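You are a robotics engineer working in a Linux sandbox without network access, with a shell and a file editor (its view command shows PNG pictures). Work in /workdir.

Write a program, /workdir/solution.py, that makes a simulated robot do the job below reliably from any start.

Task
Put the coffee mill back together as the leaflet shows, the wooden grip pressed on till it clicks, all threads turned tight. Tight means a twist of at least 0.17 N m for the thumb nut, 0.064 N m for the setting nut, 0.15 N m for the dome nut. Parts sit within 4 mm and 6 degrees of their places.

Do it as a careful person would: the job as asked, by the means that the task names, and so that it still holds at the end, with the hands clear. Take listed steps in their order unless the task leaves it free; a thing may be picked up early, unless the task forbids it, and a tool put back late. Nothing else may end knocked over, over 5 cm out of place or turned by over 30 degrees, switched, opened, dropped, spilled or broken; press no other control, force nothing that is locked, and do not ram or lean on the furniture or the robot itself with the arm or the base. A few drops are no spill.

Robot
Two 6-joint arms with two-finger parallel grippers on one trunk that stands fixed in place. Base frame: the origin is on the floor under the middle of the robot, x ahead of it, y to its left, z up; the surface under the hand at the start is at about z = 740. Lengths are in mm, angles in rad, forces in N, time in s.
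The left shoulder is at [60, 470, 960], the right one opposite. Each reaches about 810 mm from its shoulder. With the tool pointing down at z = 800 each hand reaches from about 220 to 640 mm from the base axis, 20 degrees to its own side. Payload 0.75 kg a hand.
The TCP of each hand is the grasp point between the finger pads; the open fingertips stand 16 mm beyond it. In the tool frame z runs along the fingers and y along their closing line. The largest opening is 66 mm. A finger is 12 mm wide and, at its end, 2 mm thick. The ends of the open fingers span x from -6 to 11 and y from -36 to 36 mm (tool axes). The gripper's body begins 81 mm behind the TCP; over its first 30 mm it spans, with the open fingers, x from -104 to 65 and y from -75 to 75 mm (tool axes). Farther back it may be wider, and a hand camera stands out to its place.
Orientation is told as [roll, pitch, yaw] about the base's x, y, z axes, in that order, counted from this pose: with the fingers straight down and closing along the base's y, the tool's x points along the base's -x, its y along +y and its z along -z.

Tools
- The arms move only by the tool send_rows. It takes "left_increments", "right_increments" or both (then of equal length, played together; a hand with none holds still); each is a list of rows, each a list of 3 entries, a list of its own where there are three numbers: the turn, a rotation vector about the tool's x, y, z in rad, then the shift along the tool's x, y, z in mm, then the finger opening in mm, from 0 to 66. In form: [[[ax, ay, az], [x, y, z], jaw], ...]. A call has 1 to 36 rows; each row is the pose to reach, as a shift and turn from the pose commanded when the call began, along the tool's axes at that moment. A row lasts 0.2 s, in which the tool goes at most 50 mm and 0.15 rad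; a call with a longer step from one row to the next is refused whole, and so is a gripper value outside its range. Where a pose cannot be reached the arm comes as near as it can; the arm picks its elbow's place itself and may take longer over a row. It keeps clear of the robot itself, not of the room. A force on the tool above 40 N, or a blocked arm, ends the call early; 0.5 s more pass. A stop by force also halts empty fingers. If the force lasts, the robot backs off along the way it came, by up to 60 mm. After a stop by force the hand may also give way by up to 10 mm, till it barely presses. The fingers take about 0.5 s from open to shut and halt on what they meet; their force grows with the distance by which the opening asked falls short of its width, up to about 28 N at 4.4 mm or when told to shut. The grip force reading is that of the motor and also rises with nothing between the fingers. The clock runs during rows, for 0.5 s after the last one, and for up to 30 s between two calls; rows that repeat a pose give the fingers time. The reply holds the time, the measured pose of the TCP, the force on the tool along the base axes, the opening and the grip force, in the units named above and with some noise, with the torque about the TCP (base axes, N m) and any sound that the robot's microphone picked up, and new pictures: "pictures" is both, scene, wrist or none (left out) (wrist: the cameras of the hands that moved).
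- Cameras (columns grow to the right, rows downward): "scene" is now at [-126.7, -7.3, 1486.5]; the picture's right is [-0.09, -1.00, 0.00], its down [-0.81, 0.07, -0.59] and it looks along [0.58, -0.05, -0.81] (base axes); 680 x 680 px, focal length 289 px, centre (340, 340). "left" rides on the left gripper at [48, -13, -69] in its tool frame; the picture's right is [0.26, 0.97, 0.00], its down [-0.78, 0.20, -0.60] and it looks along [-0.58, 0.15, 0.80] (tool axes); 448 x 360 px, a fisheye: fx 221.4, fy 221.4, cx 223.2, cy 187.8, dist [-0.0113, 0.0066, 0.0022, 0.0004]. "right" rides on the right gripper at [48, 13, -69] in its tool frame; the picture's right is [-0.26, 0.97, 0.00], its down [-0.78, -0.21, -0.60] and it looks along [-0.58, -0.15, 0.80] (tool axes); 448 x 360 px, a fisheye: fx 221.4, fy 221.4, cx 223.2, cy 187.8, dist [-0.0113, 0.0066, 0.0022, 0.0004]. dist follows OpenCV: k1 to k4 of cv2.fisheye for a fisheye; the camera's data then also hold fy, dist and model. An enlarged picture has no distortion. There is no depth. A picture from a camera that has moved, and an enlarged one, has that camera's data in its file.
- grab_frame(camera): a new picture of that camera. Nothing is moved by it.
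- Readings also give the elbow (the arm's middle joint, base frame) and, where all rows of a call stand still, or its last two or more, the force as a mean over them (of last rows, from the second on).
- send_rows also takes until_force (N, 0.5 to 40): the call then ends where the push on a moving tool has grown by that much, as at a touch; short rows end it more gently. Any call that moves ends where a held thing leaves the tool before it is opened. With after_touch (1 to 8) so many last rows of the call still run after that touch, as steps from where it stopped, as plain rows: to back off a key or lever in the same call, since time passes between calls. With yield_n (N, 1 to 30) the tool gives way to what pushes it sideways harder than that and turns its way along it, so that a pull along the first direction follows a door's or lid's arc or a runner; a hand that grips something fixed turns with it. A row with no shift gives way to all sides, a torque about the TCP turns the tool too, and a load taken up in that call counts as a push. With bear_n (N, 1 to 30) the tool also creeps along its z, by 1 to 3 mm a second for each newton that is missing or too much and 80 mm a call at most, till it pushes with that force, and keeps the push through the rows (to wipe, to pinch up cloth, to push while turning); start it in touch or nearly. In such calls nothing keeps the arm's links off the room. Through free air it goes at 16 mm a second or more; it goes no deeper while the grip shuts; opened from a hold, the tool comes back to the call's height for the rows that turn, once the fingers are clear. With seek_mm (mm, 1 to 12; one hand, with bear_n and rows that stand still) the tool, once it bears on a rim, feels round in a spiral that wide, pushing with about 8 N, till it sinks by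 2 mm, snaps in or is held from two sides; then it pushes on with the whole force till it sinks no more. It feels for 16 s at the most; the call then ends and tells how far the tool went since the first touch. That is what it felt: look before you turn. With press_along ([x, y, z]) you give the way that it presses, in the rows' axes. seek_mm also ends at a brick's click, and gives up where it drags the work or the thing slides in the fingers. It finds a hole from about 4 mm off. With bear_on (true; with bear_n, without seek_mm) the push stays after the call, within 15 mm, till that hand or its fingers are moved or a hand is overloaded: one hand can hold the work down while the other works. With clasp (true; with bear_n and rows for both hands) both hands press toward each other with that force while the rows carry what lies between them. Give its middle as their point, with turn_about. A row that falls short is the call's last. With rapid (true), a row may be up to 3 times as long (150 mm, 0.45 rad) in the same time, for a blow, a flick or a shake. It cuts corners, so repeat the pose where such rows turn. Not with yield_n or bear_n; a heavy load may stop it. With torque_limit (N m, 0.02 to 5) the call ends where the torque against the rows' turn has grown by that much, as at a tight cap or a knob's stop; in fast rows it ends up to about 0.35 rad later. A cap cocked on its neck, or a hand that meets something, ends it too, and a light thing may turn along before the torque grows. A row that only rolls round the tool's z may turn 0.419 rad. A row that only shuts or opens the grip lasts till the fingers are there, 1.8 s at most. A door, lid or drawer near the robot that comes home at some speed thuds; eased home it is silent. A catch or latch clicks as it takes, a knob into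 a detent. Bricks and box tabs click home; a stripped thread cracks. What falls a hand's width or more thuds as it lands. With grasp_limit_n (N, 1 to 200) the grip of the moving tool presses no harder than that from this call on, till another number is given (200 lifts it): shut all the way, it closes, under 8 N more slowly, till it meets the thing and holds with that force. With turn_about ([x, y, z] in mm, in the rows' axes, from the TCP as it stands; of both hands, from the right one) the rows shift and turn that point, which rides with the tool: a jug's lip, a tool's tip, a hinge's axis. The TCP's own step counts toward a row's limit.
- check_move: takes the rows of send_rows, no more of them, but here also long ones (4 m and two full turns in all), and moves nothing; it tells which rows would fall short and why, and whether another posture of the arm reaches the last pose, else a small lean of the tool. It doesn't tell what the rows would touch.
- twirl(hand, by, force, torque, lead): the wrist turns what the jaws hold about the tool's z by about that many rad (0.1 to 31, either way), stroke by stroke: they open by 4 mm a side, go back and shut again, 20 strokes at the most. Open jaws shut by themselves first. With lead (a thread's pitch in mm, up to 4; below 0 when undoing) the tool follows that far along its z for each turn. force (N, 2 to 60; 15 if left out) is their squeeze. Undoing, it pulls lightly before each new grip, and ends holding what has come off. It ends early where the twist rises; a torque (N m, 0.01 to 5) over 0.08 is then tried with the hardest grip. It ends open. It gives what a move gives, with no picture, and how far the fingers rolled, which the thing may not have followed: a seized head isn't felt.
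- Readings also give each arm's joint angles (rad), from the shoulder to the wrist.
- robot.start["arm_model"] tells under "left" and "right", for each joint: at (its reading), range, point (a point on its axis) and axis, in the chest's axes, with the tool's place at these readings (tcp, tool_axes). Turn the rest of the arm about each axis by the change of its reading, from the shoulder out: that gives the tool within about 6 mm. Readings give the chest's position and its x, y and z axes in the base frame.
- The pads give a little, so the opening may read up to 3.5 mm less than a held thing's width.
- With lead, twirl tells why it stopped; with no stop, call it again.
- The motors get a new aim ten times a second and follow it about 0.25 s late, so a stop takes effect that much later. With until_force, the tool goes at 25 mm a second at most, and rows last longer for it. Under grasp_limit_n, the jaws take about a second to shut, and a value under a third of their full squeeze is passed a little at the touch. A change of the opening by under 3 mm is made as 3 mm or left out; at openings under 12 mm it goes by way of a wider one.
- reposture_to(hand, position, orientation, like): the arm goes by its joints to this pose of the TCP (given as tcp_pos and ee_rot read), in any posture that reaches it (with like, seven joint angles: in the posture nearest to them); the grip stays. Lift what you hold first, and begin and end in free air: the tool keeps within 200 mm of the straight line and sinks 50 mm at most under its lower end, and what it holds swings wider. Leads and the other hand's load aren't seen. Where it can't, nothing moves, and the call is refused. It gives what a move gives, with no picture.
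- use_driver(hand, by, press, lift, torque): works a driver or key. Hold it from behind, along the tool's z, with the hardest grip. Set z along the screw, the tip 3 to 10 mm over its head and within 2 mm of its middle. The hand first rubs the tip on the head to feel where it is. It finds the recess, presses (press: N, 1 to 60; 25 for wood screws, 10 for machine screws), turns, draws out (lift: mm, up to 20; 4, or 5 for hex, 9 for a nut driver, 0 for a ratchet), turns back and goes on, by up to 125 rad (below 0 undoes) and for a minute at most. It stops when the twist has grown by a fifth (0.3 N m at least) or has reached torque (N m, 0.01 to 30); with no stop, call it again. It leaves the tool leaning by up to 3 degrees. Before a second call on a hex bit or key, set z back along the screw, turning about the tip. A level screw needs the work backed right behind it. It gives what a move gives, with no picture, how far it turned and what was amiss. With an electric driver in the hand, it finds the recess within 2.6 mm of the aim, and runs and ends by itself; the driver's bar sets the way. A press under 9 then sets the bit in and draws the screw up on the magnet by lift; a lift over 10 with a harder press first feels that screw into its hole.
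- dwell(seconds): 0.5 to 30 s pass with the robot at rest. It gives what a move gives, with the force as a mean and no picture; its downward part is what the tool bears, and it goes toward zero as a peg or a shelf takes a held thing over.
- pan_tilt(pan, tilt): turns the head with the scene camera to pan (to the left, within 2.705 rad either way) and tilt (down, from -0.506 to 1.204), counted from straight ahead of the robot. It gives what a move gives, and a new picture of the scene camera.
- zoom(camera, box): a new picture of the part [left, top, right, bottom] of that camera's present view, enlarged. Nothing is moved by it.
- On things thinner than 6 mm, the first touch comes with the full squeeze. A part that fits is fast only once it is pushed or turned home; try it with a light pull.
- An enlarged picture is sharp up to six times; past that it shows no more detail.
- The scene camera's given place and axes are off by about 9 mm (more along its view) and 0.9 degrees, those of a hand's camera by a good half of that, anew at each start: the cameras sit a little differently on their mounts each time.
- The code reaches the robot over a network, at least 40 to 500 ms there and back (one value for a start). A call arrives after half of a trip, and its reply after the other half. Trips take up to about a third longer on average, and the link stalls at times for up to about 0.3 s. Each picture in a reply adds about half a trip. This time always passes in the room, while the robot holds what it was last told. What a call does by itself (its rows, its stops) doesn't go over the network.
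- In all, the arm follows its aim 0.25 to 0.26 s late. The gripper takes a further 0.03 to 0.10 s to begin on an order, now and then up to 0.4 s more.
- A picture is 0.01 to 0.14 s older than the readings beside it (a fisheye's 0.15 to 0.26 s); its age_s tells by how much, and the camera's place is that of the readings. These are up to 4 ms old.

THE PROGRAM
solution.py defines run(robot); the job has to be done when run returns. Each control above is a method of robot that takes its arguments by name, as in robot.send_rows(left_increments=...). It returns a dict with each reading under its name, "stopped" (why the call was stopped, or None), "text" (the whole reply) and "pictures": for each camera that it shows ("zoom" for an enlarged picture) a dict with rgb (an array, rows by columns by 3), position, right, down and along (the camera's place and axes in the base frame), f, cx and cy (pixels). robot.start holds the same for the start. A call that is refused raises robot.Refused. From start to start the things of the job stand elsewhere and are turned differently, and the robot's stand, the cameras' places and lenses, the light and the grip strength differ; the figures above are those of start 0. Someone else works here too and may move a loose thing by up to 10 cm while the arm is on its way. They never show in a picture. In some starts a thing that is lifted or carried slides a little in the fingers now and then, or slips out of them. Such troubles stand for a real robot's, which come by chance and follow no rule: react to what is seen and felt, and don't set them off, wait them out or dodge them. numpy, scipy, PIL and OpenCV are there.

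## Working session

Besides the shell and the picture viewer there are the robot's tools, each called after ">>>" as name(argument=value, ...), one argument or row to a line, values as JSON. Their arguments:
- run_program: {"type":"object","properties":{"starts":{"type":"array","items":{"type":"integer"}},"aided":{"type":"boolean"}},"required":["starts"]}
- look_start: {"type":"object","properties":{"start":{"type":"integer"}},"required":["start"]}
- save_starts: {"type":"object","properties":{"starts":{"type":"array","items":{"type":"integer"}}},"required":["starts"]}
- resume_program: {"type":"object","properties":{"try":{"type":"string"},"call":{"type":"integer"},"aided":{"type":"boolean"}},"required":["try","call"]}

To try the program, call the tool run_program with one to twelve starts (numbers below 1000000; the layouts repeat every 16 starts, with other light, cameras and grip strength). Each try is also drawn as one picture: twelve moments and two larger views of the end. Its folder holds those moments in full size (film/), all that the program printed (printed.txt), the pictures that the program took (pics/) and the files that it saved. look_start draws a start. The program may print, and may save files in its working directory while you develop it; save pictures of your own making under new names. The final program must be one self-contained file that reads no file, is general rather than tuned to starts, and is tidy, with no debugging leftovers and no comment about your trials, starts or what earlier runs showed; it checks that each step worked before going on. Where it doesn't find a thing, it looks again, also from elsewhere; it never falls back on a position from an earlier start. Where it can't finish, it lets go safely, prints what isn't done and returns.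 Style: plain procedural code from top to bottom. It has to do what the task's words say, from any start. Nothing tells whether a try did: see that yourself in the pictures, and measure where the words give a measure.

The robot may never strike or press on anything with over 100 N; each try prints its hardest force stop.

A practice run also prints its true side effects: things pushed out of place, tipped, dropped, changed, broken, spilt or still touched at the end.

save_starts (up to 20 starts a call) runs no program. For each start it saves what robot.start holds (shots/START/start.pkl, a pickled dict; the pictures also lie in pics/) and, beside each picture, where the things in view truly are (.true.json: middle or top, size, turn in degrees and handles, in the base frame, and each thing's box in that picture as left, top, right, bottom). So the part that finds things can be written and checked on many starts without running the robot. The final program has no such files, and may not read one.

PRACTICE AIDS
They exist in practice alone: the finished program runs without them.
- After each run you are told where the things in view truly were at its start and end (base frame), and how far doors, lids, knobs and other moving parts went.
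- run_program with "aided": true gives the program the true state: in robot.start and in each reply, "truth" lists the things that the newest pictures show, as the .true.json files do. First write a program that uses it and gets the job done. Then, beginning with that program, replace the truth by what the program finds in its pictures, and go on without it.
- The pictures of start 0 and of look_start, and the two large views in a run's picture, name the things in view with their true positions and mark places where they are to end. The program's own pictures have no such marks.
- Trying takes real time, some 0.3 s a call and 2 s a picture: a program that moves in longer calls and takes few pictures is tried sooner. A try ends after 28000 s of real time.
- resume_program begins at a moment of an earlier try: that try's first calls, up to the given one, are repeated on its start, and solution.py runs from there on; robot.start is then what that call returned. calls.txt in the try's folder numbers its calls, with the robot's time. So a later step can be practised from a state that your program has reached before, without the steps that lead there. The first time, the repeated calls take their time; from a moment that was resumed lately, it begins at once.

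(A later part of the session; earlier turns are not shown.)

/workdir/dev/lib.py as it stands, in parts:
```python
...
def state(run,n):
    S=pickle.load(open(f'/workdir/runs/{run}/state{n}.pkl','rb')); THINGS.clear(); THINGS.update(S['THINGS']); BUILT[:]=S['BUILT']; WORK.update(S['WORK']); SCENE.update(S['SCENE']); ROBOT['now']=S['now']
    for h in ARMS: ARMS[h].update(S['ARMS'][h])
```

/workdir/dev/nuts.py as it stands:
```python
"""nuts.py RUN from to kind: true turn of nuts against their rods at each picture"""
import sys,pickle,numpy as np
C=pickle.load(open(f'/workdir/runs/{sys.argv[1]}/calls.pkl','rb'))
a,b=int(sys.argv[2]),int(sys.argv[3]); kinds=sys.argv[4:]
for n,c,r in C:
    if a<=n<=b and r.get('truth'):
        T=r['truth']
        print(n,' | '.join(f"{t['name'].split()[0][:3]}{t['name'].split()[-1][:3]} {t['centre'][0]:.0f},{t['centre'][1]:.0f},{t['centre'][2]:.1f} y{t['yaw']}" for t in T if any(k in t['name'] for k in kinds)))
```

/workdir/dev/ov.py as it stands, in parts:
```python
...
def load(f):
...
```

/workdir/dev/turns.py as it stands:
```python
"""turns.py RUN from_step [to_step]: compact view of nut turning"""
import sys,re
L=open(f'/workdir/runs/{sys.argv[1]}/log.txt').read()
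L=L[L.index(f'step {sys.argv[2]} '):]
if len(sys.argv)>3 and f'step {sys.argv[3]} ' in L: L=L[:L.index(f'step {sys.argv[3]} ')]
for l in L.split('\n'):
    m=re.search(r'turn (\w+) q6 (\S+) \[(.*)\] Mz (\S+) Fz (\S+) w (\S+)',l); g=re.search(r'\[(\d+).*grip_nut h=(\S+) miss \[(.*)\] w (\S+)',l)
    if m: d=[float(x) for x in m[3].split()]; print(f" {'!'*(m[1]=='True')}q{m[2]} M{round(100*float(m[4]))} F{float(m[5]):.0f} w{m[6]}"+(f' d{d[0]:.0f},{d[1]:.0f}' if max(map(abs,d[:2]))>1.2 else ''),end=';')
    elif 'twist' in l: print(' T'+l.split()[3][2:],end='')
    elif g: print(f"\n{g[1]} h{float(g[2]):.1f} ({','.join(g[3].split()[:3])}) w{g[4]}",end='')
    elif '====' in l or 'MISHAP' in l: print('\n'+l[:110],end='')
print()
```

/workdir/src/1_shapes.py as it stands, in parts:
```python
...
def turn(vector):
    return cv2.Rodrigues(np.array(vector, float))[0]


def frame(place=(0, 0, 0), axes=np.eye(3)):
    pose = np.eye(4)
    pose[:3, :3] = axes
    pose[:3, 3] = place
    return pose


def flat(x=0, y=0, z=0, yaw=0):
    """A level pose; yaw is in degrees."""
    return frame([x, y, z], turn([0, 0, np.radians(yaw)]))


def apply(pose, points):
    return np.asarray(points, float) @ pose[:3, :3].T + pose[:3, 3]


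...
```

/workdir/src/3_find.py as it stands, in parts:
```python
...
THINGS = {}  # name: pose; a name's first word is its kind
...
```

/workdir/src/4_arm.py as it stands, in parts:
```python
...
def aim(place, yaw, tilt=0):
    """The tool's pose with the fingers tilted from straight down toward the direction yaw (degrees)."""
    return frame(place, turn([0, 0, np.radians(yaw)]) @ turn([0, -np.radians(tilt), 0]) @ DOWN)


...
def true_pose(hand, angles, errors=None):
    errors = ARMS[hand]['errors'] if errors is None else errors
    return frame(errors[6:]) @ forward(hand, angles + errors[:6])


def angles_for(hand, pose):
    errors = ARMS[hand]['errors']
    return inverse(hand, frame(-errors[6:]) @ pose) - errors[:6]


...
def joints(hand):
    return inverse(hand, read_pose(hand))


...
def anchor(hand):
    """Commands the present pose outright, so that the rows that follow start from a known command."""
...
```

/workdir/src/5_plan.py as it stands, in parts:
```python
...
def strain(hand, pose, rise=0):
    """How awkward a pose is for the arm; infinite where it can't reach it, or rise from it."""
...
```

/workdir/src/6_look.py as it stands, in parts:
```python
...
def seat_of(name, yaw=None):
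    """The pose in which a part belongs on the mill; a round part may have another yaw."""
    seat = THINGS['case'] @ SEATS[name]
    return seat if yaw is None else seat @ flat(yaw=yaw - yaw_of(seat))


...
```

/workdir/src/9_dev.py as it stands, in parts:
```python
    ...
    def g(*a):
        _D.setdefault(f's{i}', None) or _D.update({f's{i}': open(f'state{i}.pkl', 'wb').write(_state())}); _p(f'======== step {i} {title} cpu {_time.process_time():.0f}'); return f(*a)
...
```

```bash
cd /workdir && cat src/5_plan.py
```

```text
# ---------------------------------------------------------------- grips and ways

FINGER_BULK = [(16, -6, 11, 0, 2), (-27, -19, 24, 0, 23), (-50, -28, 32, 5, 31), (-80, -28, 32, 6, 33)]
FINGER_PLANES = [np.unique(ConvexHull(corners).equations.round(4), axis=0) for corners in finger_slices(FINGER_BULK)]
BODY_BULK = [np.vstack([grid((-21, 21), (-75, 75), (-104, -80)), grid((-33, 33), (-25, 25), (-104, -80))]),
             grid((30, 65), (-29, 29), (-92, -65)), grid((-116, -20), (-24, 24), (-148, -96)),
             grid((-32, 32), (-32, 32), (-230, -100))]
BODY_PLANES = [np.unique(ConvexHull(corners).equations.round(4), axis=0) for corners in BODY_BULK]
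# The robot's own base plate, and a wall behind the parts that keeps the hands off the leaflet.
BOUNDS = np.vstack([grid((120, 150, 180), span(400, 8), (810, 830)),
                    [(730 + .15 * up, y, TABLE + up) for y in range(-560, -50, 12) for up in range(0, 360, 12)]])
ANY_TILT = (-90, 90)
MAKESHIFT = 200  # marks grips that will only do for moving a part on the table
WORK = {'spot': None, 'reserved': []}  # where the mill is put together, and the room kept for it till it is there


def opening_for(width):
    return min(66, max(width, 16) + 14)


def all_round(count, first=0):
    return first + np.arange(count) * 360 / count


def grips_of(kind):
    """The ways to hold a part: the tool's pose in the part's frame, the width held and how much worse the grip is."""
    if kind == 'hopper':  # by its sloping wall
        wall = frame([0, -37.5, 24], turn([np.radians(27), 0, 0]))
        return [(flat(yaw=around) @ wall @ aim([0, 0, 0], yaw, tilt) @ frame([-2, 0, -8]), 3, abs(tilt))
                for around in all_round(24) for yaw in (0, 180) for tilt in (0, -20, 20)]
    spots = {  # x, y, height of the fingertips, directions of the tool, width
        'case': [(-52.9, y, z, (90, -90), 8) for y in (-12, 0, 12) for z in (66, 71)]
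        + [(x, -49.7, z, (0,), 14.3) for x in (-12, 0) for z in (66, 71)],
        'board': [(x, 0, 1.5, (90, -90), 41.6) for x in (-41.2, 41.2)]
        + [(0, y, 1.5, (0, 180), 41.6) for y in (-41.2, 41.2)],
        'tray': [(-26, 0, 14, (0, 180), 56.8)],
        'ring': [(0, 0, 17, all_round(24), 52)],
        'spindle': [(0, 0, 82, all_round(24), 8)],
        'bridge': [(0, 0, -3, (90, -90), 18)],
        'thumb': [(0, 0, 2.5, all_round(12, 15), 24.1)],
        'spacer': [(0, 0, 2.5, all_round(24), 16)],
        'setting': [(0, 0, 2, all_round(10), 32.3)],
        'crank': [(0, -30, -3, (90, -90), 10.8)],
        'collar': [(0, 0, 2, all_round(24), 18)],
        'dome': [(0, 0, 2, all_round(8, 22.5), 23.3)],
        'grip': [(0, 0, 17, all_round(24), 28)]}[kind]
    grips = []
    for x, y, low, yaws, width in spots:
        for tilt in (0, 12, 24, 35, 43, 50, 56, -12, -24, -35, -43, -50):
            height = low + 5 * np.cos(np.radians(tilt)) + 8.5 * abs(np.sin(np.radians(tilt)))
            grips += [(aim([x, y, height], yaw, tilt) @ frame([-3 * np.sign(tilt), 0, -11]), width,
                       max(tilt, -1.3 * tilt) + min(abs(x), abs(y))) for yaw in yaws]
    if kind == 'board':
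        grips += [(flat(yaw=askew) @ grip, width + .7, worse + MAKESHIFT) for grip, width, worse in grips
                  for askew in (-9, 9)]
    return grips


GRIPS = {kind: grips_of(kind) for kind in TINTS}


def obstacles(*apart_from):
    return np.vstack([BOUNDS, *WORK['reserved'], *(dots_of(name) for name in THINGS if name not in apart_from)])


def gaps(pose, opening, dots):
    """How far the dots stay from the gripper's body and from its fingers."""
    dots = apply(inv(pose), dots)
    dots = dots[(np.abs(dots - [-25, 0, -105]) < [115, 100, 145]).all(1)]
    beside = np.c_[dots[:, 0], np.abs(dots[:, 1]) - opening / 2, dots[:, 2]]
    return [min((planes[:, :3] @ near.T + planes[:, 3:]).max(0).min(initial=25) for planes in bulk)
            for near, bulk in ((dots, BODY_PLANES), (beside, FINGER_PLANES))]


def strain(hand, pose, rise=0):
    """How awkward a pose is for the arm; infinite where it can't reach it, or rise from it."""
    angles = np.array([angles_for(hand, pose), angles_for(hand, raised(pose, rise))])
    if (angles < LOWEST).any() or (angles > HIGHEST).any():
        return np.inf
    _, shoulder, elbow, forearm, _, wrist = angles[0]
    return (1000 * max(0, shoulder - 1.34) + 60 * max(0, .75 - elbow) + 200 * max(0, .6 - angles[:, 2].min())
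            + 10 * abs(forearm) + 3 * abs(wrist))


def grip_costs(name, pose, hand, wanted, narrower=0):
    """For each of the wanted grips, how awkward it is with the part at this pose."""
    kind, dots, own = kind_of(name), obstacles(name), dots_of(name, pose)
    dots = dots[norm(dots[:, :2] - pose[:2, 3], axis=1) < 230]
    rise = ENTRIES[kind][1] + 8 if pose[2, 3] > TABLE + 50 else 60
    costs = np.full(len(wanted), np.inf)
    for i in np.flatnonzero(wanted):
        grip, width, _ = GRIPS[kind][i]
        cost, opening = strain(hand, pose @ grip, rise), opening_for(width)
        if cost < np.inf:
            body, fingers = np.min([gaps(raised(pose @ grip, up), opening - narrower, dots) for up in (0, 30)], 0)
            own_body, own_fingers = gaps(pose @ grip, opening, own)
            room = min(body, fingers + 2, 2 * own_body, apply(pose @ grip, np.vstack(BODY_BULK))[:, 2].min() - TABLE)
            if room > 1.5 and own_fingers > -.5:
                costs[i] = cost + 200 / room + 60 * (own_fingers < .8)
    return costs


def plan_carry(name, start, goal, tilts=ANY_TILT):
    """The best way to take a part from start to goal: its cost, the hand, the grip, the width and the end pose."""
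    kind = kind_of(name)
    grips, widths, worse = map(np.array, zip(*GRIPS[kind]))
    leans = -np.degrees(np.arcsin((goal @ grips)[:, 2, 0]))
    yaws = all_round({**SYMMETRY, **FLATS}.get(kind, 24))
    turned = np.array([flat(yaw=yaw) @ grips for yaw in yaws])
    twins = cKDTree(grips.reshape(-1, 16)).query(turned.reshape(len(yaws), -1, 16))[1]
    wanted = (leans > tilts[0] - 3) & (leans < tilts[1] + 3) & ((worse < MAKESHIFT) | (goal[2, 3] < TABLE + 50))
    plans = []
    for hand in ARMS:
        taking = grip_costs(name, start, hand, wanted)
        leaving = grip_costs(name, goal, hand, np.isin(np.arange(len(grips)), twins[:, taking < np.inf]), 6)
        costs = taking + leaving[twins] + worse
        way, best = np.unravel_index(costs.argmin(), costs.shape)
        plans.append((costs.min(), hand, grips[best], widths[best], goal @ flat(yaw=yaws[way])))
    return min((plan for plan in plans if plan[0] < np.inf), key=lambda plan: plan[0], default=None)


def lifted(hand, angles, height):
    """The joint angles with the tool brought up to a height, and drawn in where the arm is too short for that."""
    pose = true_pose(hand, angles)
    if pose[2, 3] > height - 5:
        return angles
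    for inward in range(0, 120, 10):
        angles = angles_for(hand, frame([*unit(SHOULDERS[hand][:2] - pose[:2, 3]) * inward, height - pose[2, 3]]) @ pose)
        if angles[2] > .55:
            break
    return np.clip(angles, LOWEST - .2, HIGHEST + [0, 0, 0, .2, 0, .2])


def room_along(hand, corners, dots):
    """The least room that the hand and its load have on a way, apart from near its ends."""
    arm = ARMS[hand]
    poses = [true_pose(hand, angles) for a, b in zip(corners, corners[1:])
             for angles in np.linspace(a, b, 2 + int(np.abs(b - a) @ [22, 22, 14, 7, 7, 3]))]
    tree, room = cKDTree(dots), 25
    for pose in poses:
        here = min(gaps(pose, arm['width'] if arm['held'] else arm['jaw'], dots))
        if arm['held']:
            load = dots_of(arm['held'], pose @ inv(arm['grip']))
            load = load[::len(load) // 400 + 1]
            here = min(here, tree.query(load, distance_upper_bound=25)[0].min(), load[:, 2].min() - TABLE)
        from_end = min(norm(change_to(pose, end) * [1, 1, 1, 60, 60, 60]) for end in (poses[0], poses[-1]))
        room = min(room, here + max(0, 20 - from_end / 4))
    return room


def travel(hand, pose, speed=36):
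    """Goes to a pose by the lowest way that clears everything."""
    arm = ARMS[hand]
    if arm['held'] != 'case':
        arm['bias'] = np.zeros(6)
    start, end, dots, ways = arm['goal'], angles_for(hand, pose), obstacles(arm['held'])[::3], []
    for height in np.arange(min(pose[2, 3], tool(hand)[2, 3], 1000), 1070, 30):
        corners = [start, lifted(hand, start, height), lifted(hand, end, height), end]
        ways.append((room_along(hand, corners, dots), corners))
        if ways[-1][0] > 19:
            break
    corners = max(ways, key=lambda way: way[0])[1]
    follow(hand, [angles for a, b in zip(corners, corners[1:]) if a is not b
                  for angles in path_between(hand, a, b, speed, False)])


def park(*hands):
    for hand in hands:
        pose = aim([340, 390 * np.sign(SHOULDERS[hand][1]), 1020], 0)
        if norm(tool(hand)[:3, 3] - pose[:3, 3]) > 30 and not ARMS[hand]['barring']:
            travel(hand, pose)


def other(hand):
    return 'left' if hand == 'right' else 'right'
```

```bash
cd /workdir && cat dev/lib.py | head -20; grep -n "=====\|MISHAP" runs/046_start4/log.txt | tail -12; cat > dev/calls.py <<'E'
"""calls.py RUN from to [hand]"""
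import sys,pickle,numpy as np
sys.path.insert(0,'/workdir/dev')
from lib import *
C=pickle.load(open(f'/workdir/runs/{sys.argv[1]}/calls.pkl','rb'))
h=sys.argv[4] if len(sys.argv)>4 else 'left'
np.set_printoptions(precision=1,suppress=True,linewidth=200)
for n,c,r in C:
    if int(sys.argv[2])<=n<=int(sys.argv[3]) and h+'_force' in r and c not in('zoom','grab_frame'):
        print(n,c[:5],np.array(r[h+'_tcp_pos']),'F',np.array(r[h+'_force']),'Mz',r[h+'_moment'][2],'w',r[h+'_width'],'g',r[h+'_grip_force'],*(['d',((r['cmd']-r['q'])*1000).round().astype(int),f"q6 {r['q'][5]:.2f}"] if 'cmd' in r else []),'STOP'*bool(r.get('stopped')))
E
python3 dev/turns.py 046_start4 13 14 | head -8 | cut -c1-150
```

```text
import glob,pickle,time,sys
for _f in sorted(glob.glob('/workdir/src/[0-8]*.py')): exec(compile(open(_f).read(),_f,'exec'))
np.set_printoptions(precision=2,suppress=True,linewidth=200)
NAMES={'mill case':'case','grounds tray':'tray','top board':'board','burr ring':'ring','burr spindle':'spindle','red hopper':'hopper','iron bridge':'bridge','white spacer':'spacer','mill crank':'crank','brass collar':'collar','thumb nut':'thumb','setting nut':'setting','dome nut':'dome','wooden grip':'grip'}
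def from_truth(truth):
    B={}
    for t in truth:
        if t['name'] not in NAMES: continue
        k=NAMES[t['name']]; T=flat(*t['centre'][:2],t['foot_top_z'][0],t['yaw']+90)
        if k=='crank': T=T@flat(0,39,0)
        B[k+' 2' if k in B else k]=T
    return B
def drawn(view,pieces,scale=1,gamma=.7):
    im=cv2.resize((255*(view['rgb'][:,:,::-1]/255.)**gamma).astype('uint8'),None,fx=scale,fy=scale,interpolation=cv2.INTER_CUBIC)
    for i,(P,_) in enumerate(outline(view,pieces,4)):
        for u in (pixel(view,P)+.5)*scale-.5: im[int(round(u[1])),int(round(u[0]))]=[(0,255,0),(255,255,0),(255,0,255),(0,255,255)][i%4]
    return im
def state(run,n):
    S=pickle.load(open(f'/workdir/runs/{run}/state{n}.pkl','rb')); THINGS.clear(); THINGS.update(S['THINGS']); BUILT[:]=S['BUILT']; WORK.update(S['WORK']); SCENE.update(S['SCENE']); ROBOT['now']=S['now']
    for h in ARMS: ARMS[h].update(S['ARMS'][h])
149:[349 563s] ======== step 8 bridge cpu 16
197:[462 694s] ======== step 9 first thumb nut cpu 17
200:[476 721s] MISHAP the fingers did not close on the thumb as they should
202:[483 732s] ======== step 9 first thumb nut cpu 17
274:[601 945s] ======== step 10 second thumb nut cpu 20
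342:[716 1151s] ======== step 11 tightening the thumb nuts cpu 23
387:[796 1277s] ======== step 12 spacer cpu 24
404:[853 1347s] ======== step 13 setting nut cpu 25
517:[1052 1712s] MISHAP the setting nut does not run down its thread
518:[1061 1733s] ======== step 13 setting nut cpu 30
524:[1077 1755s] MISHAP the mill is not where it was
542:[1106 1785s] MISHAP the setting is nowhere to be seen

915 h7.7 (0.4,-1.1,0.6) w30.7 q2.58 M7 F3 w30.7;
924 h7.5 (0.6,-1.1,3.7) w32.3 q2.58 M7 F1 w32.3;
933 h7.4 (0.9,-0.5,1.9) w32.3 q2.58 M9 F-0 w32.3 d-2,-0;
942 h6.9 (0.5,1.,0.6) w30.4 q2.58 M8 F0 w30.2 d-4,0;
951 h6.6 (0.5,1.6,-0.1) w32.9 q2.57 M9 F2 w32.9 d-3,-1;
960 h6.2 (-0.3,0.8,1.1) w30.7 q2.58 M9 F-0 w30.7 d-2,-1;
969 h5.9 (1.1,-1.5,3.3) w32.5 q2.58 M6 F0 w30.7;
```

```bash
cd /workdir && python3 dev/calls.py 046_start4 913 945; echo; python3 dev/calls.py 046_start9 954 966; python3 dev/nuts.py 046_start4 905 970 setting spindle
```

```text
914 send_ [252.3  23.9 911.6] F [ 1.3 -1.9  0.8] Mz 0.02 w 40.5 g 0.0 d [ 2 -4  3 -3  0 18] q6 -2.47 
915 send_ [252.1  23.8 911.7] F [ 0.1  0.2 -0.8] Mz 0.03 w 30.7 g 33.0 d [ 2 -3  2 -1  1 19] q6 -2.48 
916 send_ [252.2  24.  911.7] F [-0.8  1.2 -0.8] Mz -0.05 w 30.7 g 32.8 d [ 1  1  4  1 -2 11] q6 -2.49 
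917 send_ [251.6  23.  911.3] F [-0.7 -1.7  2.6] Mz 0.07 w 30.7 g 33.0 d [ 4  1  4 -1  2 35] q6 2.58 
918 send_ [251.8  22.7 911.6] F [ 0.6 -1.1 -4.5] Mz -0.09 w 30.7 g 33.3 d [  0 -19  -9  -2   1  10] q6 2.57 
919 send_ [252.7  21.4 914.9] F [ 0.8 -1.4 -1.6] Mz -0.01 w 41.6 g 0.0 d [  1 -17  -3  -4  -1  19] q6 2.56 
920 send_ [252.5  20.4 916.7] F [ 0.3 -1.4 -0.7] Mz -0.07 w 41.6 g 0.0 d [  1 -15   1  -2  -2   7] q6 -2.43 
922 send_ [251.7  22.  916.1] F [ 0.  -0.3 -2.5] Mz 0.01 w 41.6 g 0.1 d [  4 -14  -1  -4  -1  24] q6 -2.43 
923 send_ [251.8  24.2 914.3] F [ 0.3  0.5 -0.1] Mz 0.03 w 41.6 g 0.1 d [ 3 -8  0 -4 -4 22] q6 -2.40 
924 send_ [252.2  23.4 914.6] F [ 0.   0.3 -0.6] Mz -0.03 w 32.3 g 32.9 d [ 3 -8  0 -5  1 22] q6 -2.40 
925 send_ [252.1  23.3 914.4] F [-0.6 -1.2  0.9] Mz -0.01 w 32.3 g 33.1 d [ 1  3  1  3  3 10] q6 -2.41 
926 send_ [250.9  23.8 914.1] F [-2.   1.9  0.7] Mz 0.07 w 32.3 g 32.5 d [ 5  2  2 -3 -3 34] q6 2.58 
927 send_ [251.2  23.2 914.9] F [ 1.2 -2.8 -1.4] Mz -0.08 w 32.3 g 32.9 d [  0 -19  -8  -1   1  11] q6 2.56 
928 send_ [251.6  22.4 916.7] F [ 0.1 -0.6 -2.5] Mz -0.07 w 41.3 g 0.1 d [  0 -17  -5  -2   1  16] q6 2.56 
929 send_ [252.   21.8 919. ] F [ 0.4 -1.7 -1.6] Mz -0.04 w 41.3 g 0.1 d [  0 -14  -3  -3   1   8] q6 -2.44 
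931 send_ [251.2  21.  919.2] F [-0.4  0.  -1.5] Mz -0.01 w 41.3 g 0.1 d [ 5 -7 -3 -5  0 16] q6 -2.49 
932 send_ [252.5  23.7 912.5] F [-1.1  2.9 -1.3] Mz -0.01 w 41.3 g 0.0 d [ 2 -6  2 -3 -4 22] q6 -2.48 
933 send_ [252.4  23.4 912.7] F [ 0.9 -1.9  1. ] Mz -0.02 w 32.3 g 32.7 d [ 3 -5  1 -4 -2 24] q6 -2.48 
934 send_ [252.2  23.6 912.6] F [-1.   1.2 -0.8] Mz -0.07 w 32.3 g 32.5 d [ 2  3  2  0  0 11] q6 -2.49 
935 send_ [250.5  23.2 912.3] F [-1.4  2.  -0.3] Mz 0.09 w 32.3 g 32.9 d [ 6  3  1 -2  0 33] q6 2.58 
936 send_ [250.4  22.9 912.5] F [ 0.9 -2.2 -3.4] Mz -0.04 w 32.3 g 33.0 d [  1 -20  -9  -2   0  10] q6 2.57 
937 send_ [251.1  22.4 915.5] F [ 1.   0.3 -1.9] Mz -0.05 w 41.3 g 0.1 d [  0 -17  -4  -3  -4  15] q6 2.56 
938 send_ [252.2  20.3 917.9] F [ 1.1 -3.  -0.5] Mz -0.03 w 41.3 g 0.1 d [  0 -14  -1  -3   3   4] q6 -2.42 
940 send_ [250.6  21.7 914.8] F [ 2.2 -2.4 -2. ] Mz -0.05 w 41.3 g 0.1 d [  5 -17   1  -4   0  19] q6 -2.45 
941 send_ [250.2  26.2 910.7] F [-0.3  0.  -1.6] Mz 0.01 w 41.3 g 0.1 d [  2 -14  -4   2   1  20] q6 -2.43 
942 send_ [251.1  26.2 911.1] F [-0.3  0.1 -0.1] Mz -0.04 w 30.4 g 33.2 d [  3 -15   0  -4  -2  21] q6 -2.43 
943 send_ [251.9  25.9 910.9] F [ 0.7 -1.3  1.6] Mz -0.07 w 30.4 g 33.2 d [0 3 1 2 6 7] q6 -2.44 
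944 send_ [248.2  26.  910.9] F [-2.   3.4  0.4] Mz 0.08 w 30.2 g 33.5 d [ 7  2  3  0 -4 26] q6 2.58 
945 send_ [248.2  26.1 912. ] F [-1.4  1.6 -4.2] Mz -0.03 w 30.2 g 32.5 d [ -1 -19  -8   0  -3  14] q6 2.57 

955 send_ [279.1  36.8 908.1] F [-2.   3.1 -1.2] Mz 0.02 w 41.8 g 0.0 d [  1 -21  -9   3  -1   2] q6 -2.00 
956 send_ [279.2  36.9 908.2] F [-0.8  2.7 -0.5] Mz 0.03 w 30.8 g 33.0 d [  0 -21  -9   3  -2   1] q6 -2.00 
957 send_ [279.5  36.8 908. ] F [ 1.1 -2.2 12.3] Mz 0.03 w 30.8 g 33.2 d [ 0  4 -1 -1  6 -1] q6 -1.99 
958 send_ [280.3  38.2 907.1] F [ 1.4 -1.8  8.4] Mz 0.1 w 30.8 g 33.2 d [-2  3 -3 -1  5 17] q6 2.58 
959 send_ [280.2  38.2 907.1] F [ 0.3 -0.2  0. ] Mz -0.06 w 30.8 g 32.6 d [  0 -19 -10  -1   1  -3] q6 2.58 
960 send_ [280.3  38.2 907.2] F [ 1.3 -0.6 -0.5] Mz -0.04 w 41.4 g 0.0 d [  0 -18 -12  -2   3  -2] q6 2.58 
961 send_ [279.8  38.9 907.5] F [-1.9  4.  -1.2] Mz -0.07 w 41.4 g 0.0 d [  1 -19 -10  -2  -4 -13] q6 -2.43 
963 send_ [281.8  35.3 907.8] F [ 1.  -2.6  0.6] Mz 0.05 w 41.4 g 0.1 d [ -1 -22  -4   0   0   7] q6 -2.43 
964 send_ [279.8  34.  907.1] F [ 1.4 -3.9  1.1] Mz 0.02 w 31.5 g 33.0 d [  3 -22  -6   2   4   7] q6 -2.43 
965 send_ [279.4  33.9 906.8] F [-0.2 -2.8 10.8] Mz -0.03 w 31.2 g 33.2 d [0 3 0 2 5 0] q6 -2.43 
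966 send_ [282.3  35.9 906. ] F [-0.6  0.7  6.3] Mz 0.05 w 31.2 g 32.3 d [-5  3 -2 -4  5 17] q6 2.58 
909 burspi 252,19,867.0 y-47.0 | setnut 252,19,896.0 y-118.0
913 burspi 252,19,867.0 y-47.0 | setnut 252,19,896.0 y-118.0
921 burspi 253,18,867.0 y93.0 | setnut 253,18,896.0 y-50.0
930 burspi 253,18,867.0 y-144.0 | setnut 253,18,896.0 y26.0
939 burspi 252,19,867.0 y25.0 | setnut 252,19,895.0 y95.0
948 burspi 251,23,867.0 y178.0 | setnut 251,23,895.0 y174.0
957 burspi 250,25,867.0 y1.0 | setnut 250,25,895.0 y-119.0
966 burspi 249,26,867.0 y146.0 | setnut 249,26,895.0 y-50.0
```

```bash
cd /workdir
sed -n 182,190p runs/046_start9/log.txt | cut -c1-170; sed -n 382,390p runs/046_start9/log.txt | cut -c1-170; sed -n 197,205p runs/046_start4/log.txt | cut -c1-170; python3 - <<'E'
import pickle,glob,numpy as np
for f in sorted(glob.glob('/workdir/runs/04[3-6]*/calls.pkl')):
    C=pickle.load(open(f,'rb')); print(f.split('/')[-2],[np.percentile([r[h+'_grip_force'] for n,c,r in C if h+'_grip_force' in r],97).round(1) for h in('left','right')],end='; ')
E
grep -h " take " runs/046*/log.txt | awk '{print $5}' | sort | uniq -c | tr '\n' ' '; grep -h " take " runs/046*/log.txt | grep -v "case\|board\|tray\|hopper" | sed 's/.*take //; s/\[.*\] az/az/' | cut -c1-90
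```

```text
[465 686s] ======== step 9 first thumb nut cpu 20
[468 697s] locate left True 0.97/202 moved [0.2 2.7 1.9] thumb [438.2 176.9 741.9] y-3 ERR[0.2 3.9 2.4] dy0.4 t0.0/0
[477 706s] glide True -1.2 at0 [-3.2  2.3 -0.6] end [-3.2  2.3 -0.6  1.6]
[480 712s] MISHAP the fingers did not close on the thumb as they should
[480 712s] take left thumb [438.7 177.2 807.2] az-48/t-0 miss [ -0.1   0.6 -46.8  -0.    0.1  -0. ] w 38.0
[487 722s] ======== step 9 first thumb nut cpu 20
[489 727s] locate left True 0.92/190 moved [  8.6 -11.6   0. ] thumb [446.8 165.3 741.9] y6 ERR[-0.2  4.3  2.4] dy0.4 t0.0/0
[491 729s] locate left True 0.97/198 moved [ 0.7  0.5 -0.2] thumb [447.5 165.8 741.7] y7 ERR[0.5 4.8 2.2] dy0.5 t0.0/0
[498 737s] glide True -1.2 at0 [-2.3  1.5  0.1] end [-2.3  1.5  0.1  1.8]
[811 1229s] ======== step 12 spacer cpu 27
[813 1234s] locate left True 0.95/143 moved [0.1 2.6 1.8] spacer [441.2 125.4 741.8] y-0 ERR[0.2 3.4 1.7] dy-0.0 t0.0/0
[821 1243s] glide True -1.2 at0 [-2.3  1.1 -0.5] end [-2.3  1.1 -0.5  2.4]
[824 1248s] MISHAP the fingers did not close on the spacer as they should
[824 1248s] take left spacer [441.9 124.2 805.1] az-45/t0 miss [ -1.4  -0.3 -44.8   0.   -0.4   0.2] w 30.0
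[831 1260s] ======== step 12 spacer cpu 27
[833 1265s] locate left False 0.02/157 moved [ 0.2 -0.1  0.5] spacer [441.5 125.3 742.3] y-0 ERR[-28.5  60.3   2.2] dy-0.0 t0.0/0
[837 1270s] search spacer 0.83 spacer [469.6  66.1 740. ] y-0 ERR[-0.4  1.1 -0. ] dy-0.0 t0.0/0
[839 1277s] locate left True 0.97/159 moved [0.2 2.5 1.9] spacer [469.8  68.7 741.9] y-0 ERR[-0.2  3.7  1.9] dy-0.0 t0.0/0
[462 694s] ======== step 9 first thumb nut cpu 17
[465 705s] locate left True 0.97/193 moved [-0.1 -0.   1.5] thumb [547.  230.  741.5] y-7 ERR[ 2. -2.  2.] dy0.3 t0.0/0
[473 714s] glide True -1.2 at0 [-1.9  0.5 -1.4] end [-1.9  0.5 -1.4  1.6]
[476 721s] MISHAP the fingers did not close on the thumb as they should
[476 721s] take left thumb [548.2 229.  803.2] az-22/t0 miss [ -1.4  -0.5 -43.1   0.1  -0.3   0.1] w 37.9
[483 732s] ======== step 9 first thumb nut cpu 17
[485 737s] locate left False 0.00/192 moved [0. 0. 0.] thumb [547.  230.  741.5] y-7 ERR[-71.  46.   2.] dy14.3 t0.0/0
[489 742s] search thumb 0.84 thumb [619.5 181.2 740. ] y0 ERR[ 1.5 -2.8  0.5] dy-9.0 t0.0/0
[492 753s] locate left True 0.91/175 moved [-0.1  1.8  1. ] thumb [619.4 183.  741. ] y9 ERR[ 1.4 -1.   1.4] dy-0.2 t0.0/0
043_start0 [np.float64(28.4), np.float64(28.3)]; 043_start4 [np.float64(33.4), np.float64(33.3)]; 043_start9 [np.float64(0.2), np.float64(0.2)]; 044_start0 [np.float64(28.3), np.float64(28.4)]; 044_start1 [np.float64(33.2), np.float64(33.4)]; 044_start4 [np.float64(33.5), np.float64(33.3)]; 044_start9 [np.float64(33.4), np.float64(33.4)]; 045_start0 [np.float64(28.5), np.float64(28.3)]; 045_start1 [np.float64(33.2), np.float64(33.3)]; 045_start4 [np.float64(33.0), np.float64(33.5)]; 045_start5 [np.float64(30.2), np.float64(0.2)]; 045_start7 [np.float64(32.5), np.float64(32.3)]; 045_start9 [np.float64(33.2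), np.float64(33.5)]; 046_start1 [np.float64(33.4), np.float64(33.3)]; 046_start4 [np.float64(33.4), np.float64(33.4)]; 046_start5 [np.float64(33.5), np.float64(33.2)]; 046_start9 [np.float64(33.4), np.float64(33.3)];       5 board       4 bridge       4 case       1 collar       1 crank       3 dome       4 hopper       4 ring       5 setting       4 spacer       4 spindle      12 thumb       8 tray right ring az89/t-0 miss [ 0.5  0.4  0.  -0.7  0.2  0.2] w 50.5
right spindle az31/t-0 miss [0.4 0.2 1.9 0.1 0.1 0. ] w 6.6
right bridge az81/t-0 miss [ 1.5  1.1 -0.2 -0.4  0.3  0. ] w 17.5
left thumb az-45/t-0 miss [ 3.1 -0.2  2.4 -0.   0.5  0. ] w 21.8
left thumb 2 az-42/t-1 miss [ 2.2 -0.5 -0.5  0.   0.6 -0.1] w 22.3
right ring az45/t12 miss [ 2.  -0.2  0.8 -0.2  0.4 -0.3] w 51.2
right spindle az14/t-0 miss [ 2.2 -0.6  3.2 -0.1  0.4 -0.1] w 4.8
right bridge az57/t-0 miss [ 2.4  0.6  1.3 -0.3  0.4  0.2] w 17.5
left thumb az-22/t0 miss [ -1.4  -0.5 -43.1   0.1  -0.3   0.1] w 37.9
left thumb az-156/t-23 miss [-0.1 -1.1 -0.2  0.3 -0.6  0.1] w 22.3
left thumb 2 az-50/t0 miss [-0.1 -0.3 -0.6  0.1 -0.1 -0.1] w 23.8
left spacer az-30/t-0 miss [1.6 0.1 1.5 0.1 0.4 0. ] w 14.0
left setting az-42/t24 miss [ 1.4 -1.2  0.6  0.1 -0.3  0.3] w 32.5
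right setting az81/t-1 miss [-0.2  0.   0.4 -0.1 -0.  -0.1] w 32.9
right ring az15/t11 miss [ 1.8 -0.4  0.8  0.2  0.6  0.1] w 49.6
right spindle az30/t-0 miss [ 0.8 -0.   0.4 -0.1  0.   0. ] w 6.7
right bridge az73/t-0 miss [ 0.9 -0.1  0.5 -0.2  0.2 -0.1] w 17.4
left thumb az-15/t-0 miss [ 1.1  0.5 -0.9 -0.1  0.2  0.2] w 22.2
left thumb 2 az-22/t11 miss [ 2.2  1.5 -1.2 -0.1  0.7 -0.3] w 23.7
left thumb 2 az-52/t12 miss [ 1.9 -0.2  0.1 -0.1  0.1 -0.3] w 22.2
left spacer az-30/t24 miss [ 3.   0.5  1.1  0.   0.4 -0.3] w 14.1
left setting az-13/t0 miss [ 0.   0.1  1.  -0.  -0.3  0.2] w 32.9
left setting az-98/t0 miss [-0.2  0.1 -0.9 -0.1 -0.2  0. ] w 32.9
left thumb 2 az16/t-24 miss [ 0.2  0.1 -0.8  0.4 -0.3  0.1] w 22.0
right ring az45/t11 miss [ 2.2  0.1  1.5 -0.2  0.6 -0. ] w 50.9
right spindle az29/t12 miss [-0.3 -0.1 -0.3  0.  -0.2  0.3] w 6.5
right bridge az101/t12 miss [ 0.7  0.1  0.4  0.2 -0.1  0.5] w 17.5
left thumb az-48/t-0 miss [ -0.1   0.6 -46.8  -0.    0.1  -0. ] w 38.0
left thumb az-68/t-0 miss [ 0.8 -0.5  0.2  0.2  0.4 -0. ] w 22.0
left thumb 2 az-43/t-0 miss [ 1.9  0.6 -1.  -0.   0.4 -0.2] w 22.0
left spacer az-45/t0 miss [ -1.4  -0.3 -44.8   0.   -0.4   0.2] w 30.0
left spacer az-45/t-1 miss [ 2.2 -0.2  1.1 -0.1  0.6 -0.1] w 13.7
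left setting az-37/t-0 miss [ 1.2 -0.5  0.2  0.1  0.1 -0. ] w 30.8
right crank az102/t24 miss [ 1.1  2.8  0.2 -0.8  0.3 -0.2] w 11.0
right collar az30/t11 miss [ 3.4  0.4 -0.  -0.1  0.8  0.2] w 16.3
right dome az149/t35 miss [ 0.6 -2.3 -1.7  0.6  0.4 -0.3] w 22.0
left dome az-67/t-1 miss [ 2.1 -0.7  0.9  0.5  1.  -0. ] w 22.0
left dome az-65/t0 miss [ 0.6 -0.2  0.1  0.  -0.3  0. ] w 22.0
```

```bash
cd /workdir; grep -n -A12 "def finger_slices" src/1_shapes.py; cat > dev/picks.py <<'E'
"""picks.py RUN...: radial/tangential/z error along the last calls of each pick"""
import sys,re
from lib import *
np.set_printoptions(precision=1,suppress=True,linewidth=220)
for run in sys.argv[1:]:
    state(run,2); C={n:(c,r) for n,c,r in pickle.load(open(f'/workdir/runs/{run}/calls.pkl','rb'))}
    L=open(f'/workdir/runs/{run}/log.txt').read().split('\n')
    for i,l in enumerate(L):
        m=re.match(r'\[(\d+).*locate (\w+) True.*\] (\w+)',L[i-1].split('ERR')[0].rsplit('[',1)[0]); g=re.match(r'\[(\d+).*glide True -1.2 .*end \[(.*)\]',l)
        if m and g and m[3] in('thumb','spacer','collar','dome','spindle'):
            h=m[2]; a,b=int(m[1]),int(g[1]); e=np.array(g[2].split(),float)[:3]
            P=np.array([apply(true_pose(h,C[n][1]['q']),[0,0,10]) for n in range(a+1,b+1) if 'q' in C[n][1]]); R=turn([0,0,C[b][1]['q'][0]])
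            E=(P-P[-1]+e)@R; print(m[3],h[0],f"el{C[b][1]['q'][2]:.1f}",'out',E[:,0],'d3',[int(1000*(C[n][1]['cmd']-C[n][1]['q'])[2]) for n in range(a+1,b+1) if 'q' in C[n][1]])
E
cd dev && python3 picks.py 046_start9 046_start4
```

```text
169:def finger_slices(sections, side=1):
170-    """Convex pieces of a finger, between cross sections given as (z, x from, x to, y from, y to)."""
171-    return [np.vstack([grid(s[1:3], s[3:], s[:1]) for s in pair]) * [1, side, 1]
172-            for pair in zip(sections, sections[1:])]
173-
174-
175-# Each part stands on z = 0 of its own frame. The case's front faces -x and its studs lie on the y axis.
176-SHAPES = {
177-    'case': mesh(case_solids()),
178-    'studs': mesh([stud(-1), stud(1)]),
179-    'board': mesh([box(-62, 62, -62, 62, 0, 7.4), hole(20.9, 7.4), hole(3.9, 7.4, 50), hole(3.9, 7.4, -50)]),
180-    'tray': mesh(tray_solids()),
181-    'hopper': mesh([lathe([(27.3, 0), (30.4, 0), (30.4, 7), (43.1, 31.7), (39.9, 31.7), (27.3, 7), (27.3, 0)], 48)]),
thumb l el0.8 out [-1.8  2.6  1.7  2.1  2.   1.4  1.1  0.4 -0.3 -0. ] d3 [-19, -12, -5, -3, -3, 0, 2, -5, -3, -4]
spindle r el1.1 out [ 1.7  1.2  1.   0.2  0.2 -0.1 -0.2 -0.  -0. ] d3 [5, 9, 15, 15, 15, 17, 16, 15, 17]
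thumb l el1.3 out [ 0.9  0.2 -2.8 -2.8 -2.7 -3.4 -3.2 -3.3 -3.9] d3 [-8, -14, -4, -4, -7, -9, -10, -11, -13]
thumb l el1.2 out [ 1.6 -1.8 -2.5 -3.  -2.6 -2.6 -2.7] d3 [-7, 0, 0, -3, -5, -6, -8]
thumb l el1.8 out [ 1.4 -0.5 -0.6 -0.6 -1.4 -1.6 -2. ] d3 [-1, 0, -2, -3, -3, -6, -8]
spacer l el1.1 out [ 4.4 -1.5 -0.1 -0.7 -2.2 -2.8 -3.8 -2.4] d3 [-6, -12, -4, -6, -11, -13, -15, -9]
spacer l el0.7 out [-1.  -2.3  0.   0.8  0.3 -0.8 -1.3 -2.3 -2.9] d3 [-20, -30, -9, -12, -9, -18, -21, -28, -25]
collar r el1.4 out [-1.6  1.2 -0.1 -1.2 -1.9 -2.4 -2.4 -3. ] d3 [-13, -14, -10, -12, -12, -14, -16, -18]
dome r el1.1 out [-2.9  2.8  2.2  3.   2.6  2.7  2.2  3.3  2.8  3. ] d3 [-17, -8, -18, -17, -13, -10, -9, -5, -5, -3]
dome l el0.8 out [ 4.9 -0.7  0.7 -0.1 -0.3 -1.1 -2.8 -3.8 -3.3] d3 [-12, -10, -2, -6, -5, -4, -8, -14, -10]
dome l el0.8 out [-3.1  1.2  1.8  2.1  2.   1.3  0.7  0.9  1.1  0.1] d3 [-22, -20, -12, -9, -7, -9, -4, 0, -1, -2]
spindle r el0.9 out [-0.8  0.8  0.9 -1.2 -0.1 -0.7  0.6  0.5 -0.4] d3 [-10, -1, 3, -7, -5, -3, -3, 0, -2]
thumb l el0.9 out [-0.7  0.5  0.1 -0.8 -0.9 -0.3 -1.1 -1.9] d3 [-12, -12, -7, -10, -10, -11, -14, -17]
thumb l el0.6 out [-0.3  0.2 -0.4 -0.9 -1.5 -2. ] d3 [-10, -12, -9, -10, -14, -18]
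thumb l el1.5 out [-1.7  3.1  1.3  0.4  0.1 -0.  -0.   0.   0.1] d3 [-14, -6, -3, -5, -3, -4, -4, -4, -4]
spacer l el0.9 out [ 1.4  0.8  0.1 -0.3 -0.5 -0.2 -0.8 -2.2] d3 [-29, -27, -25, -24, -27, -27, -31, -30]
```

```bash
cd /workdir && sed -n 181,202p src/1_shapes.py; grep -h " load " runs/046*/log.txt | grep "thumb\|spacer\|collar\|setting" | cut -d' ' -f3- | sed 's/\] \([a-z]*\).*/] \1/' | head -20
```

```text
    'hopper': mesh([lathe([(27.3, 0), (30.4, 0), (30.4, 7), (43.1, 31.7), (39.9, 31.7), (27.3, 7), (27.3, 0)], 48)]),
    'ring': mesh([lathe([(15.3, 0), (20.1, 0), (20.1, 19.7), (26, 19.7), (26, 24.7), (15.3, 24.7), (15.3, 0)], 40)]),
    'bridge': mesh([box(-9, 9, -61, 61, 0, 5.8), hole(4.5, 5.8), hole(3.75, 5.8, 50), hole(3.75, 5.8, -50)]),
    'crank': mesh([tube(9.6, 4.2, 13.8), box(-5.4, 5.4, -75, -8, 0, 5.3),
                   lathe([(0, 0), (7.9, 0), (7.9, 5.3), (3.2, 5.3), (3.2, 21), (0, 21)], 20, (0, -80.2))]),
    'spindle': mesh([lathe([(0, 0), (14, 0), (14, 7), (7.1, 28), (3.9, 28), (3.9, 110.5), (3, 113), (0, 113)], 24)]),
    'setting': mesh([prism(17, 9.9, 10), hole(4.3, 9.9)]),
    'thumb': mesh([lathe([(0, 0), (6, 0), (6, 4.2), (12.5, 4.2), (12.5, 12.9), (0, 12.9)], 12), hole(3.3, 12.9)]),
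    'dome': mesh([prism(12.6, 11, 8), lathe([(9.55, 11.02), (9.5, 11.02), (8.9, 13.9), (7.3, 16.4), (4.7, 18.2),
                                             (2.5, 19), (0, 19.3)], 24)]),
    'grip': mesh([lathe([(0, 0), (8.9, 0), (8.9, 20.9), (12.6, 21.9), (14.1, 23.2), (13.8, 31.7), (13, 33.5),
                         (11, 35.3), (0, 37)])]),
    'spacer': mesh([tube(8, 4.5, 11.9)]),
    'collar': mesh([tube(9, 4.4, 8)]),
    'rest': mesh([box(-42.4, 42.4, 21, 29, 0, 9.5), box(-42.4, 42.4, -29, -21, 0, 9.5),
                  box(-5.8, 5.8, -21, 21, 0, 3.5)]),
}
FINGERTIPS = {side: fingertip(side) for side in (1, -1)}
FINGER_OUTLINE = [(17, -3, 11, -1, 3), (-27, -19, 24, 3, 23), (-50, -28, 35, 5, 31), (-80, -28, 32, 6, 33)]
FINGERS = {side: mesh([hull(piece) for piece in finger_slices(FINGER_OUTLINE, side)]) for side in (1, -1)}


load 0.94/208 [-4.9  0.9 -2.9  0.2 -0.2  9.9] thumb
load 0.97/195 [-3.   0.3  0.1 -0.2 -0.1  0.5] thumb
load 0.93/177 [-0.3  0.8  0.1 -2.4 -1.4  3.5] thumb
load 0.95/222 [ 1.  -0.5  0.7 -0.2  0.5 -0.3] thumb
load 0.83/174 [-2.9 -0.8 -0.6 -0.5 -0.4  0.2] spacer
load 0.95/232 [-1.8 -0.9 -0.6  0.4  0.4  0.3] setting
load 0.81/276 [-0.2 -0.   1.   2.1 -0.3 -0. ] setting
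load 0.97/188 [-1.4 -0.3  1.4  0.   0.3 -3. ] thumb
load 0.93/192 [-1.1 -0.2 -0.3  1.7  0.9  7.9] thumb
load 0.91/84 [-1.2  0.5 -0.5 -0.1 -0.   0. ] spacer
load 0.97/264 [-0.6  0.5 -0.8 -0.   0.1 -0.1] setting
load 0.81/258 [-1.4  0.6  1.3  1.  -0.7  0.1] setting
load 0.97/191 [-3.3 -0.6 -0.3  0.  -0.3 -0.9] thumb
load 0.97/185 [-4.3 -0.3  0.8 -0.1  0.1 -8.2] thumb
load 0.92/165 [-2.7  0.4 -1.   0.1 -0.1 -0.5] spacer
load 0.96/239 [-0.8  0.8 -0.2  0.   0.   0.2] setting
load 0.95/154 [-3.2  0.2 -0.3  0.3 -0.9 -0.4] collar
```

```bash
cd /workdir && cp -r src backup/src_c && cat dev/ed.py && cat > /tmp/t.py <<'E'
import sys; sys.path.insert(0,'/workdir/dev')
from lib import *
state('046_start9',17)
for cx,cy in((250,0),(262,48),(290,30)):
  THINGS['case']=flat(cx,cy,740,90)
  for h in('right','left'):
    for tilt in(80,90):
      out=[]
      for yaw in range(0,181,15):
        for r in(0,90,-90):
          p=seat_of('crank')@aim([0,-80,24],yaw,tilt)@flat(yaw=r)@frame([0,0,-8]); s=strain(h,p); s2=strain(h,p@frame([0,0,-45]))
          if max(s,s2)<1e9: out.append(f'{yaw}/{r}:{angles_for(h,p)[3]:.1f},{angles_for(h,p)[4]:.1f}')
      print(cx,cy,h,tilt,' '.join(out))
E
python3 /tmp/t.py; python3 - <<'E'
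import pickle,glob
s=pickle.load(open(sorted(glob.glob('/workdir/shots/*/start.pkl'))[0],'rb'))
print([j['range'] for j in s['arm_model']['right']['joints']] if 'joints' in s['arm_model']['right'] else s['arm_model']['right'].keys())
E
```

```text
def sub(p,*pairs):
    p='/workdir/src/'+p; s=open(p).read()
    for a,b in zip(pairs[::2],pairs[1::2]):
        assert s.count(a)==1,(p,a,s.count(a)); s=s.replace(a,b)
    open(p,'w').write(s)
def fn(p,name,text):
    """replace a top-level function"""
    import re
    p='/workdir/src/'+p; s=open(p).read(); a=s.index('def '+name+'('); m=re.search(r'\n\n\n|\n\n?$',s[a:]); b=a+m.start()
    open(p,'w').write(s[:a]+text.strip('\n')+s[b:] if text.strip() else s[:a]+s[b:].lstrip('\n'))
250 0 right 80 45/90:2.1,1.1 45/-90:2.1,1.1 60/0:1.7,1.2 60/90:1.7,1.2 60/-90:1.7,1.2 75/0:1.4,1.4 75/90:1.4,1.4 75/-90:1.4,1.4 90/0:1.3,1.6 90/90:1.3,1.6 90/-90:1.3,1.6 105/0:1.1,1.8 105/90:1.1,1.8 105/-90:1.1,1.8
250 0 right 90 45/90:2.2,1.3 45/-90:2.2,1.3 60/90:1.8,1.4 60/-90:1.8,1.4 75/0:1.6,1.5 75/90:1.6,1.5 75/-90:1.6,1.5 90/0:1.4,1.7 90/90:1.4,1.7 90/-90:1.4,1.7 105/0:1.3,1.9 105/90:1.3,1.9 105/-90:1.3,1.9
250 0 left 80 180/0:-1.4,1.5 180/-90:-1.4,1.5
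250 0 left 90 180/0:-1.6,1.6 180/-90:-1.6,1.6
262 48 right 80 45/90:2.1,1.0 45/-90:2.1,1.0 60/0:1.7,1.2 60/90:1.7,1.2 60/-90:1.7,1.2 75/0:1.5,1.4 75/90:1.5,1.4 75/-90:1.5,1.4 90/0:1.3,1.6 90/90:1.3,1.6 90/-90:1.3,1.6 105/0:1.2,1.8 105/90:1.2,1.8
262 48 right 90 60/90:1.9,1.3 60/-90:1.9,1.3 75/0:1.6,1.5 75/90:1.6,1.5 75/-90:1.6,1.5 90/0:1.4,1.7 90/90:1.4,1.7 90/-90:1.4,1.7 105/0:1.4,1.9 105/90:1.4,1.9
262 48 left 80 165/0:-1.3,1.8 165/-90:-1.3,1.8 180/0:-1.4,1.5 180/-90:-1.4,1.5
262 48 left 90 180/0:-1.5,1.6 180/90:-1.5,1.6 180/-90:-1.5,1.6
290 30 right 80 45/90:2.0,1.0 45/-90:2.0,1.0 60/0:1.7,1.2 60/90:1.7,1.2 60/-90:1.7,1.2 75/0:1.4,1.4 75/90:1.4,1.4 75/-90:1.4,1.4 90/0:1.3,1.6 90/90:1.3,1.6 90/-90:1.3,1.6
290 30 right 90 45/90:2.1,1.2 45/-90:2.1,1.2 60/0:1.8,1.4 60/90:1.8,1.4 60/-90:1.8,1.4 75/0:1.6,1.5 75/90:1.6,1.5 75/-90:1.6,1.5 90/0:1.4,1.7 90/90:1.4,1.7 90/-90:1.4,1.7
290 30 left 80 180/0:-1.4,1.6 180/-90:-1.4,1.6
290 30 left 90 180/0:-1.5,1.6 180/-90:-1.5,1.6
dict_keys(['at', 'range', 'point', 'axis', 'slides', 'tcp', 'tool_axes'])
```

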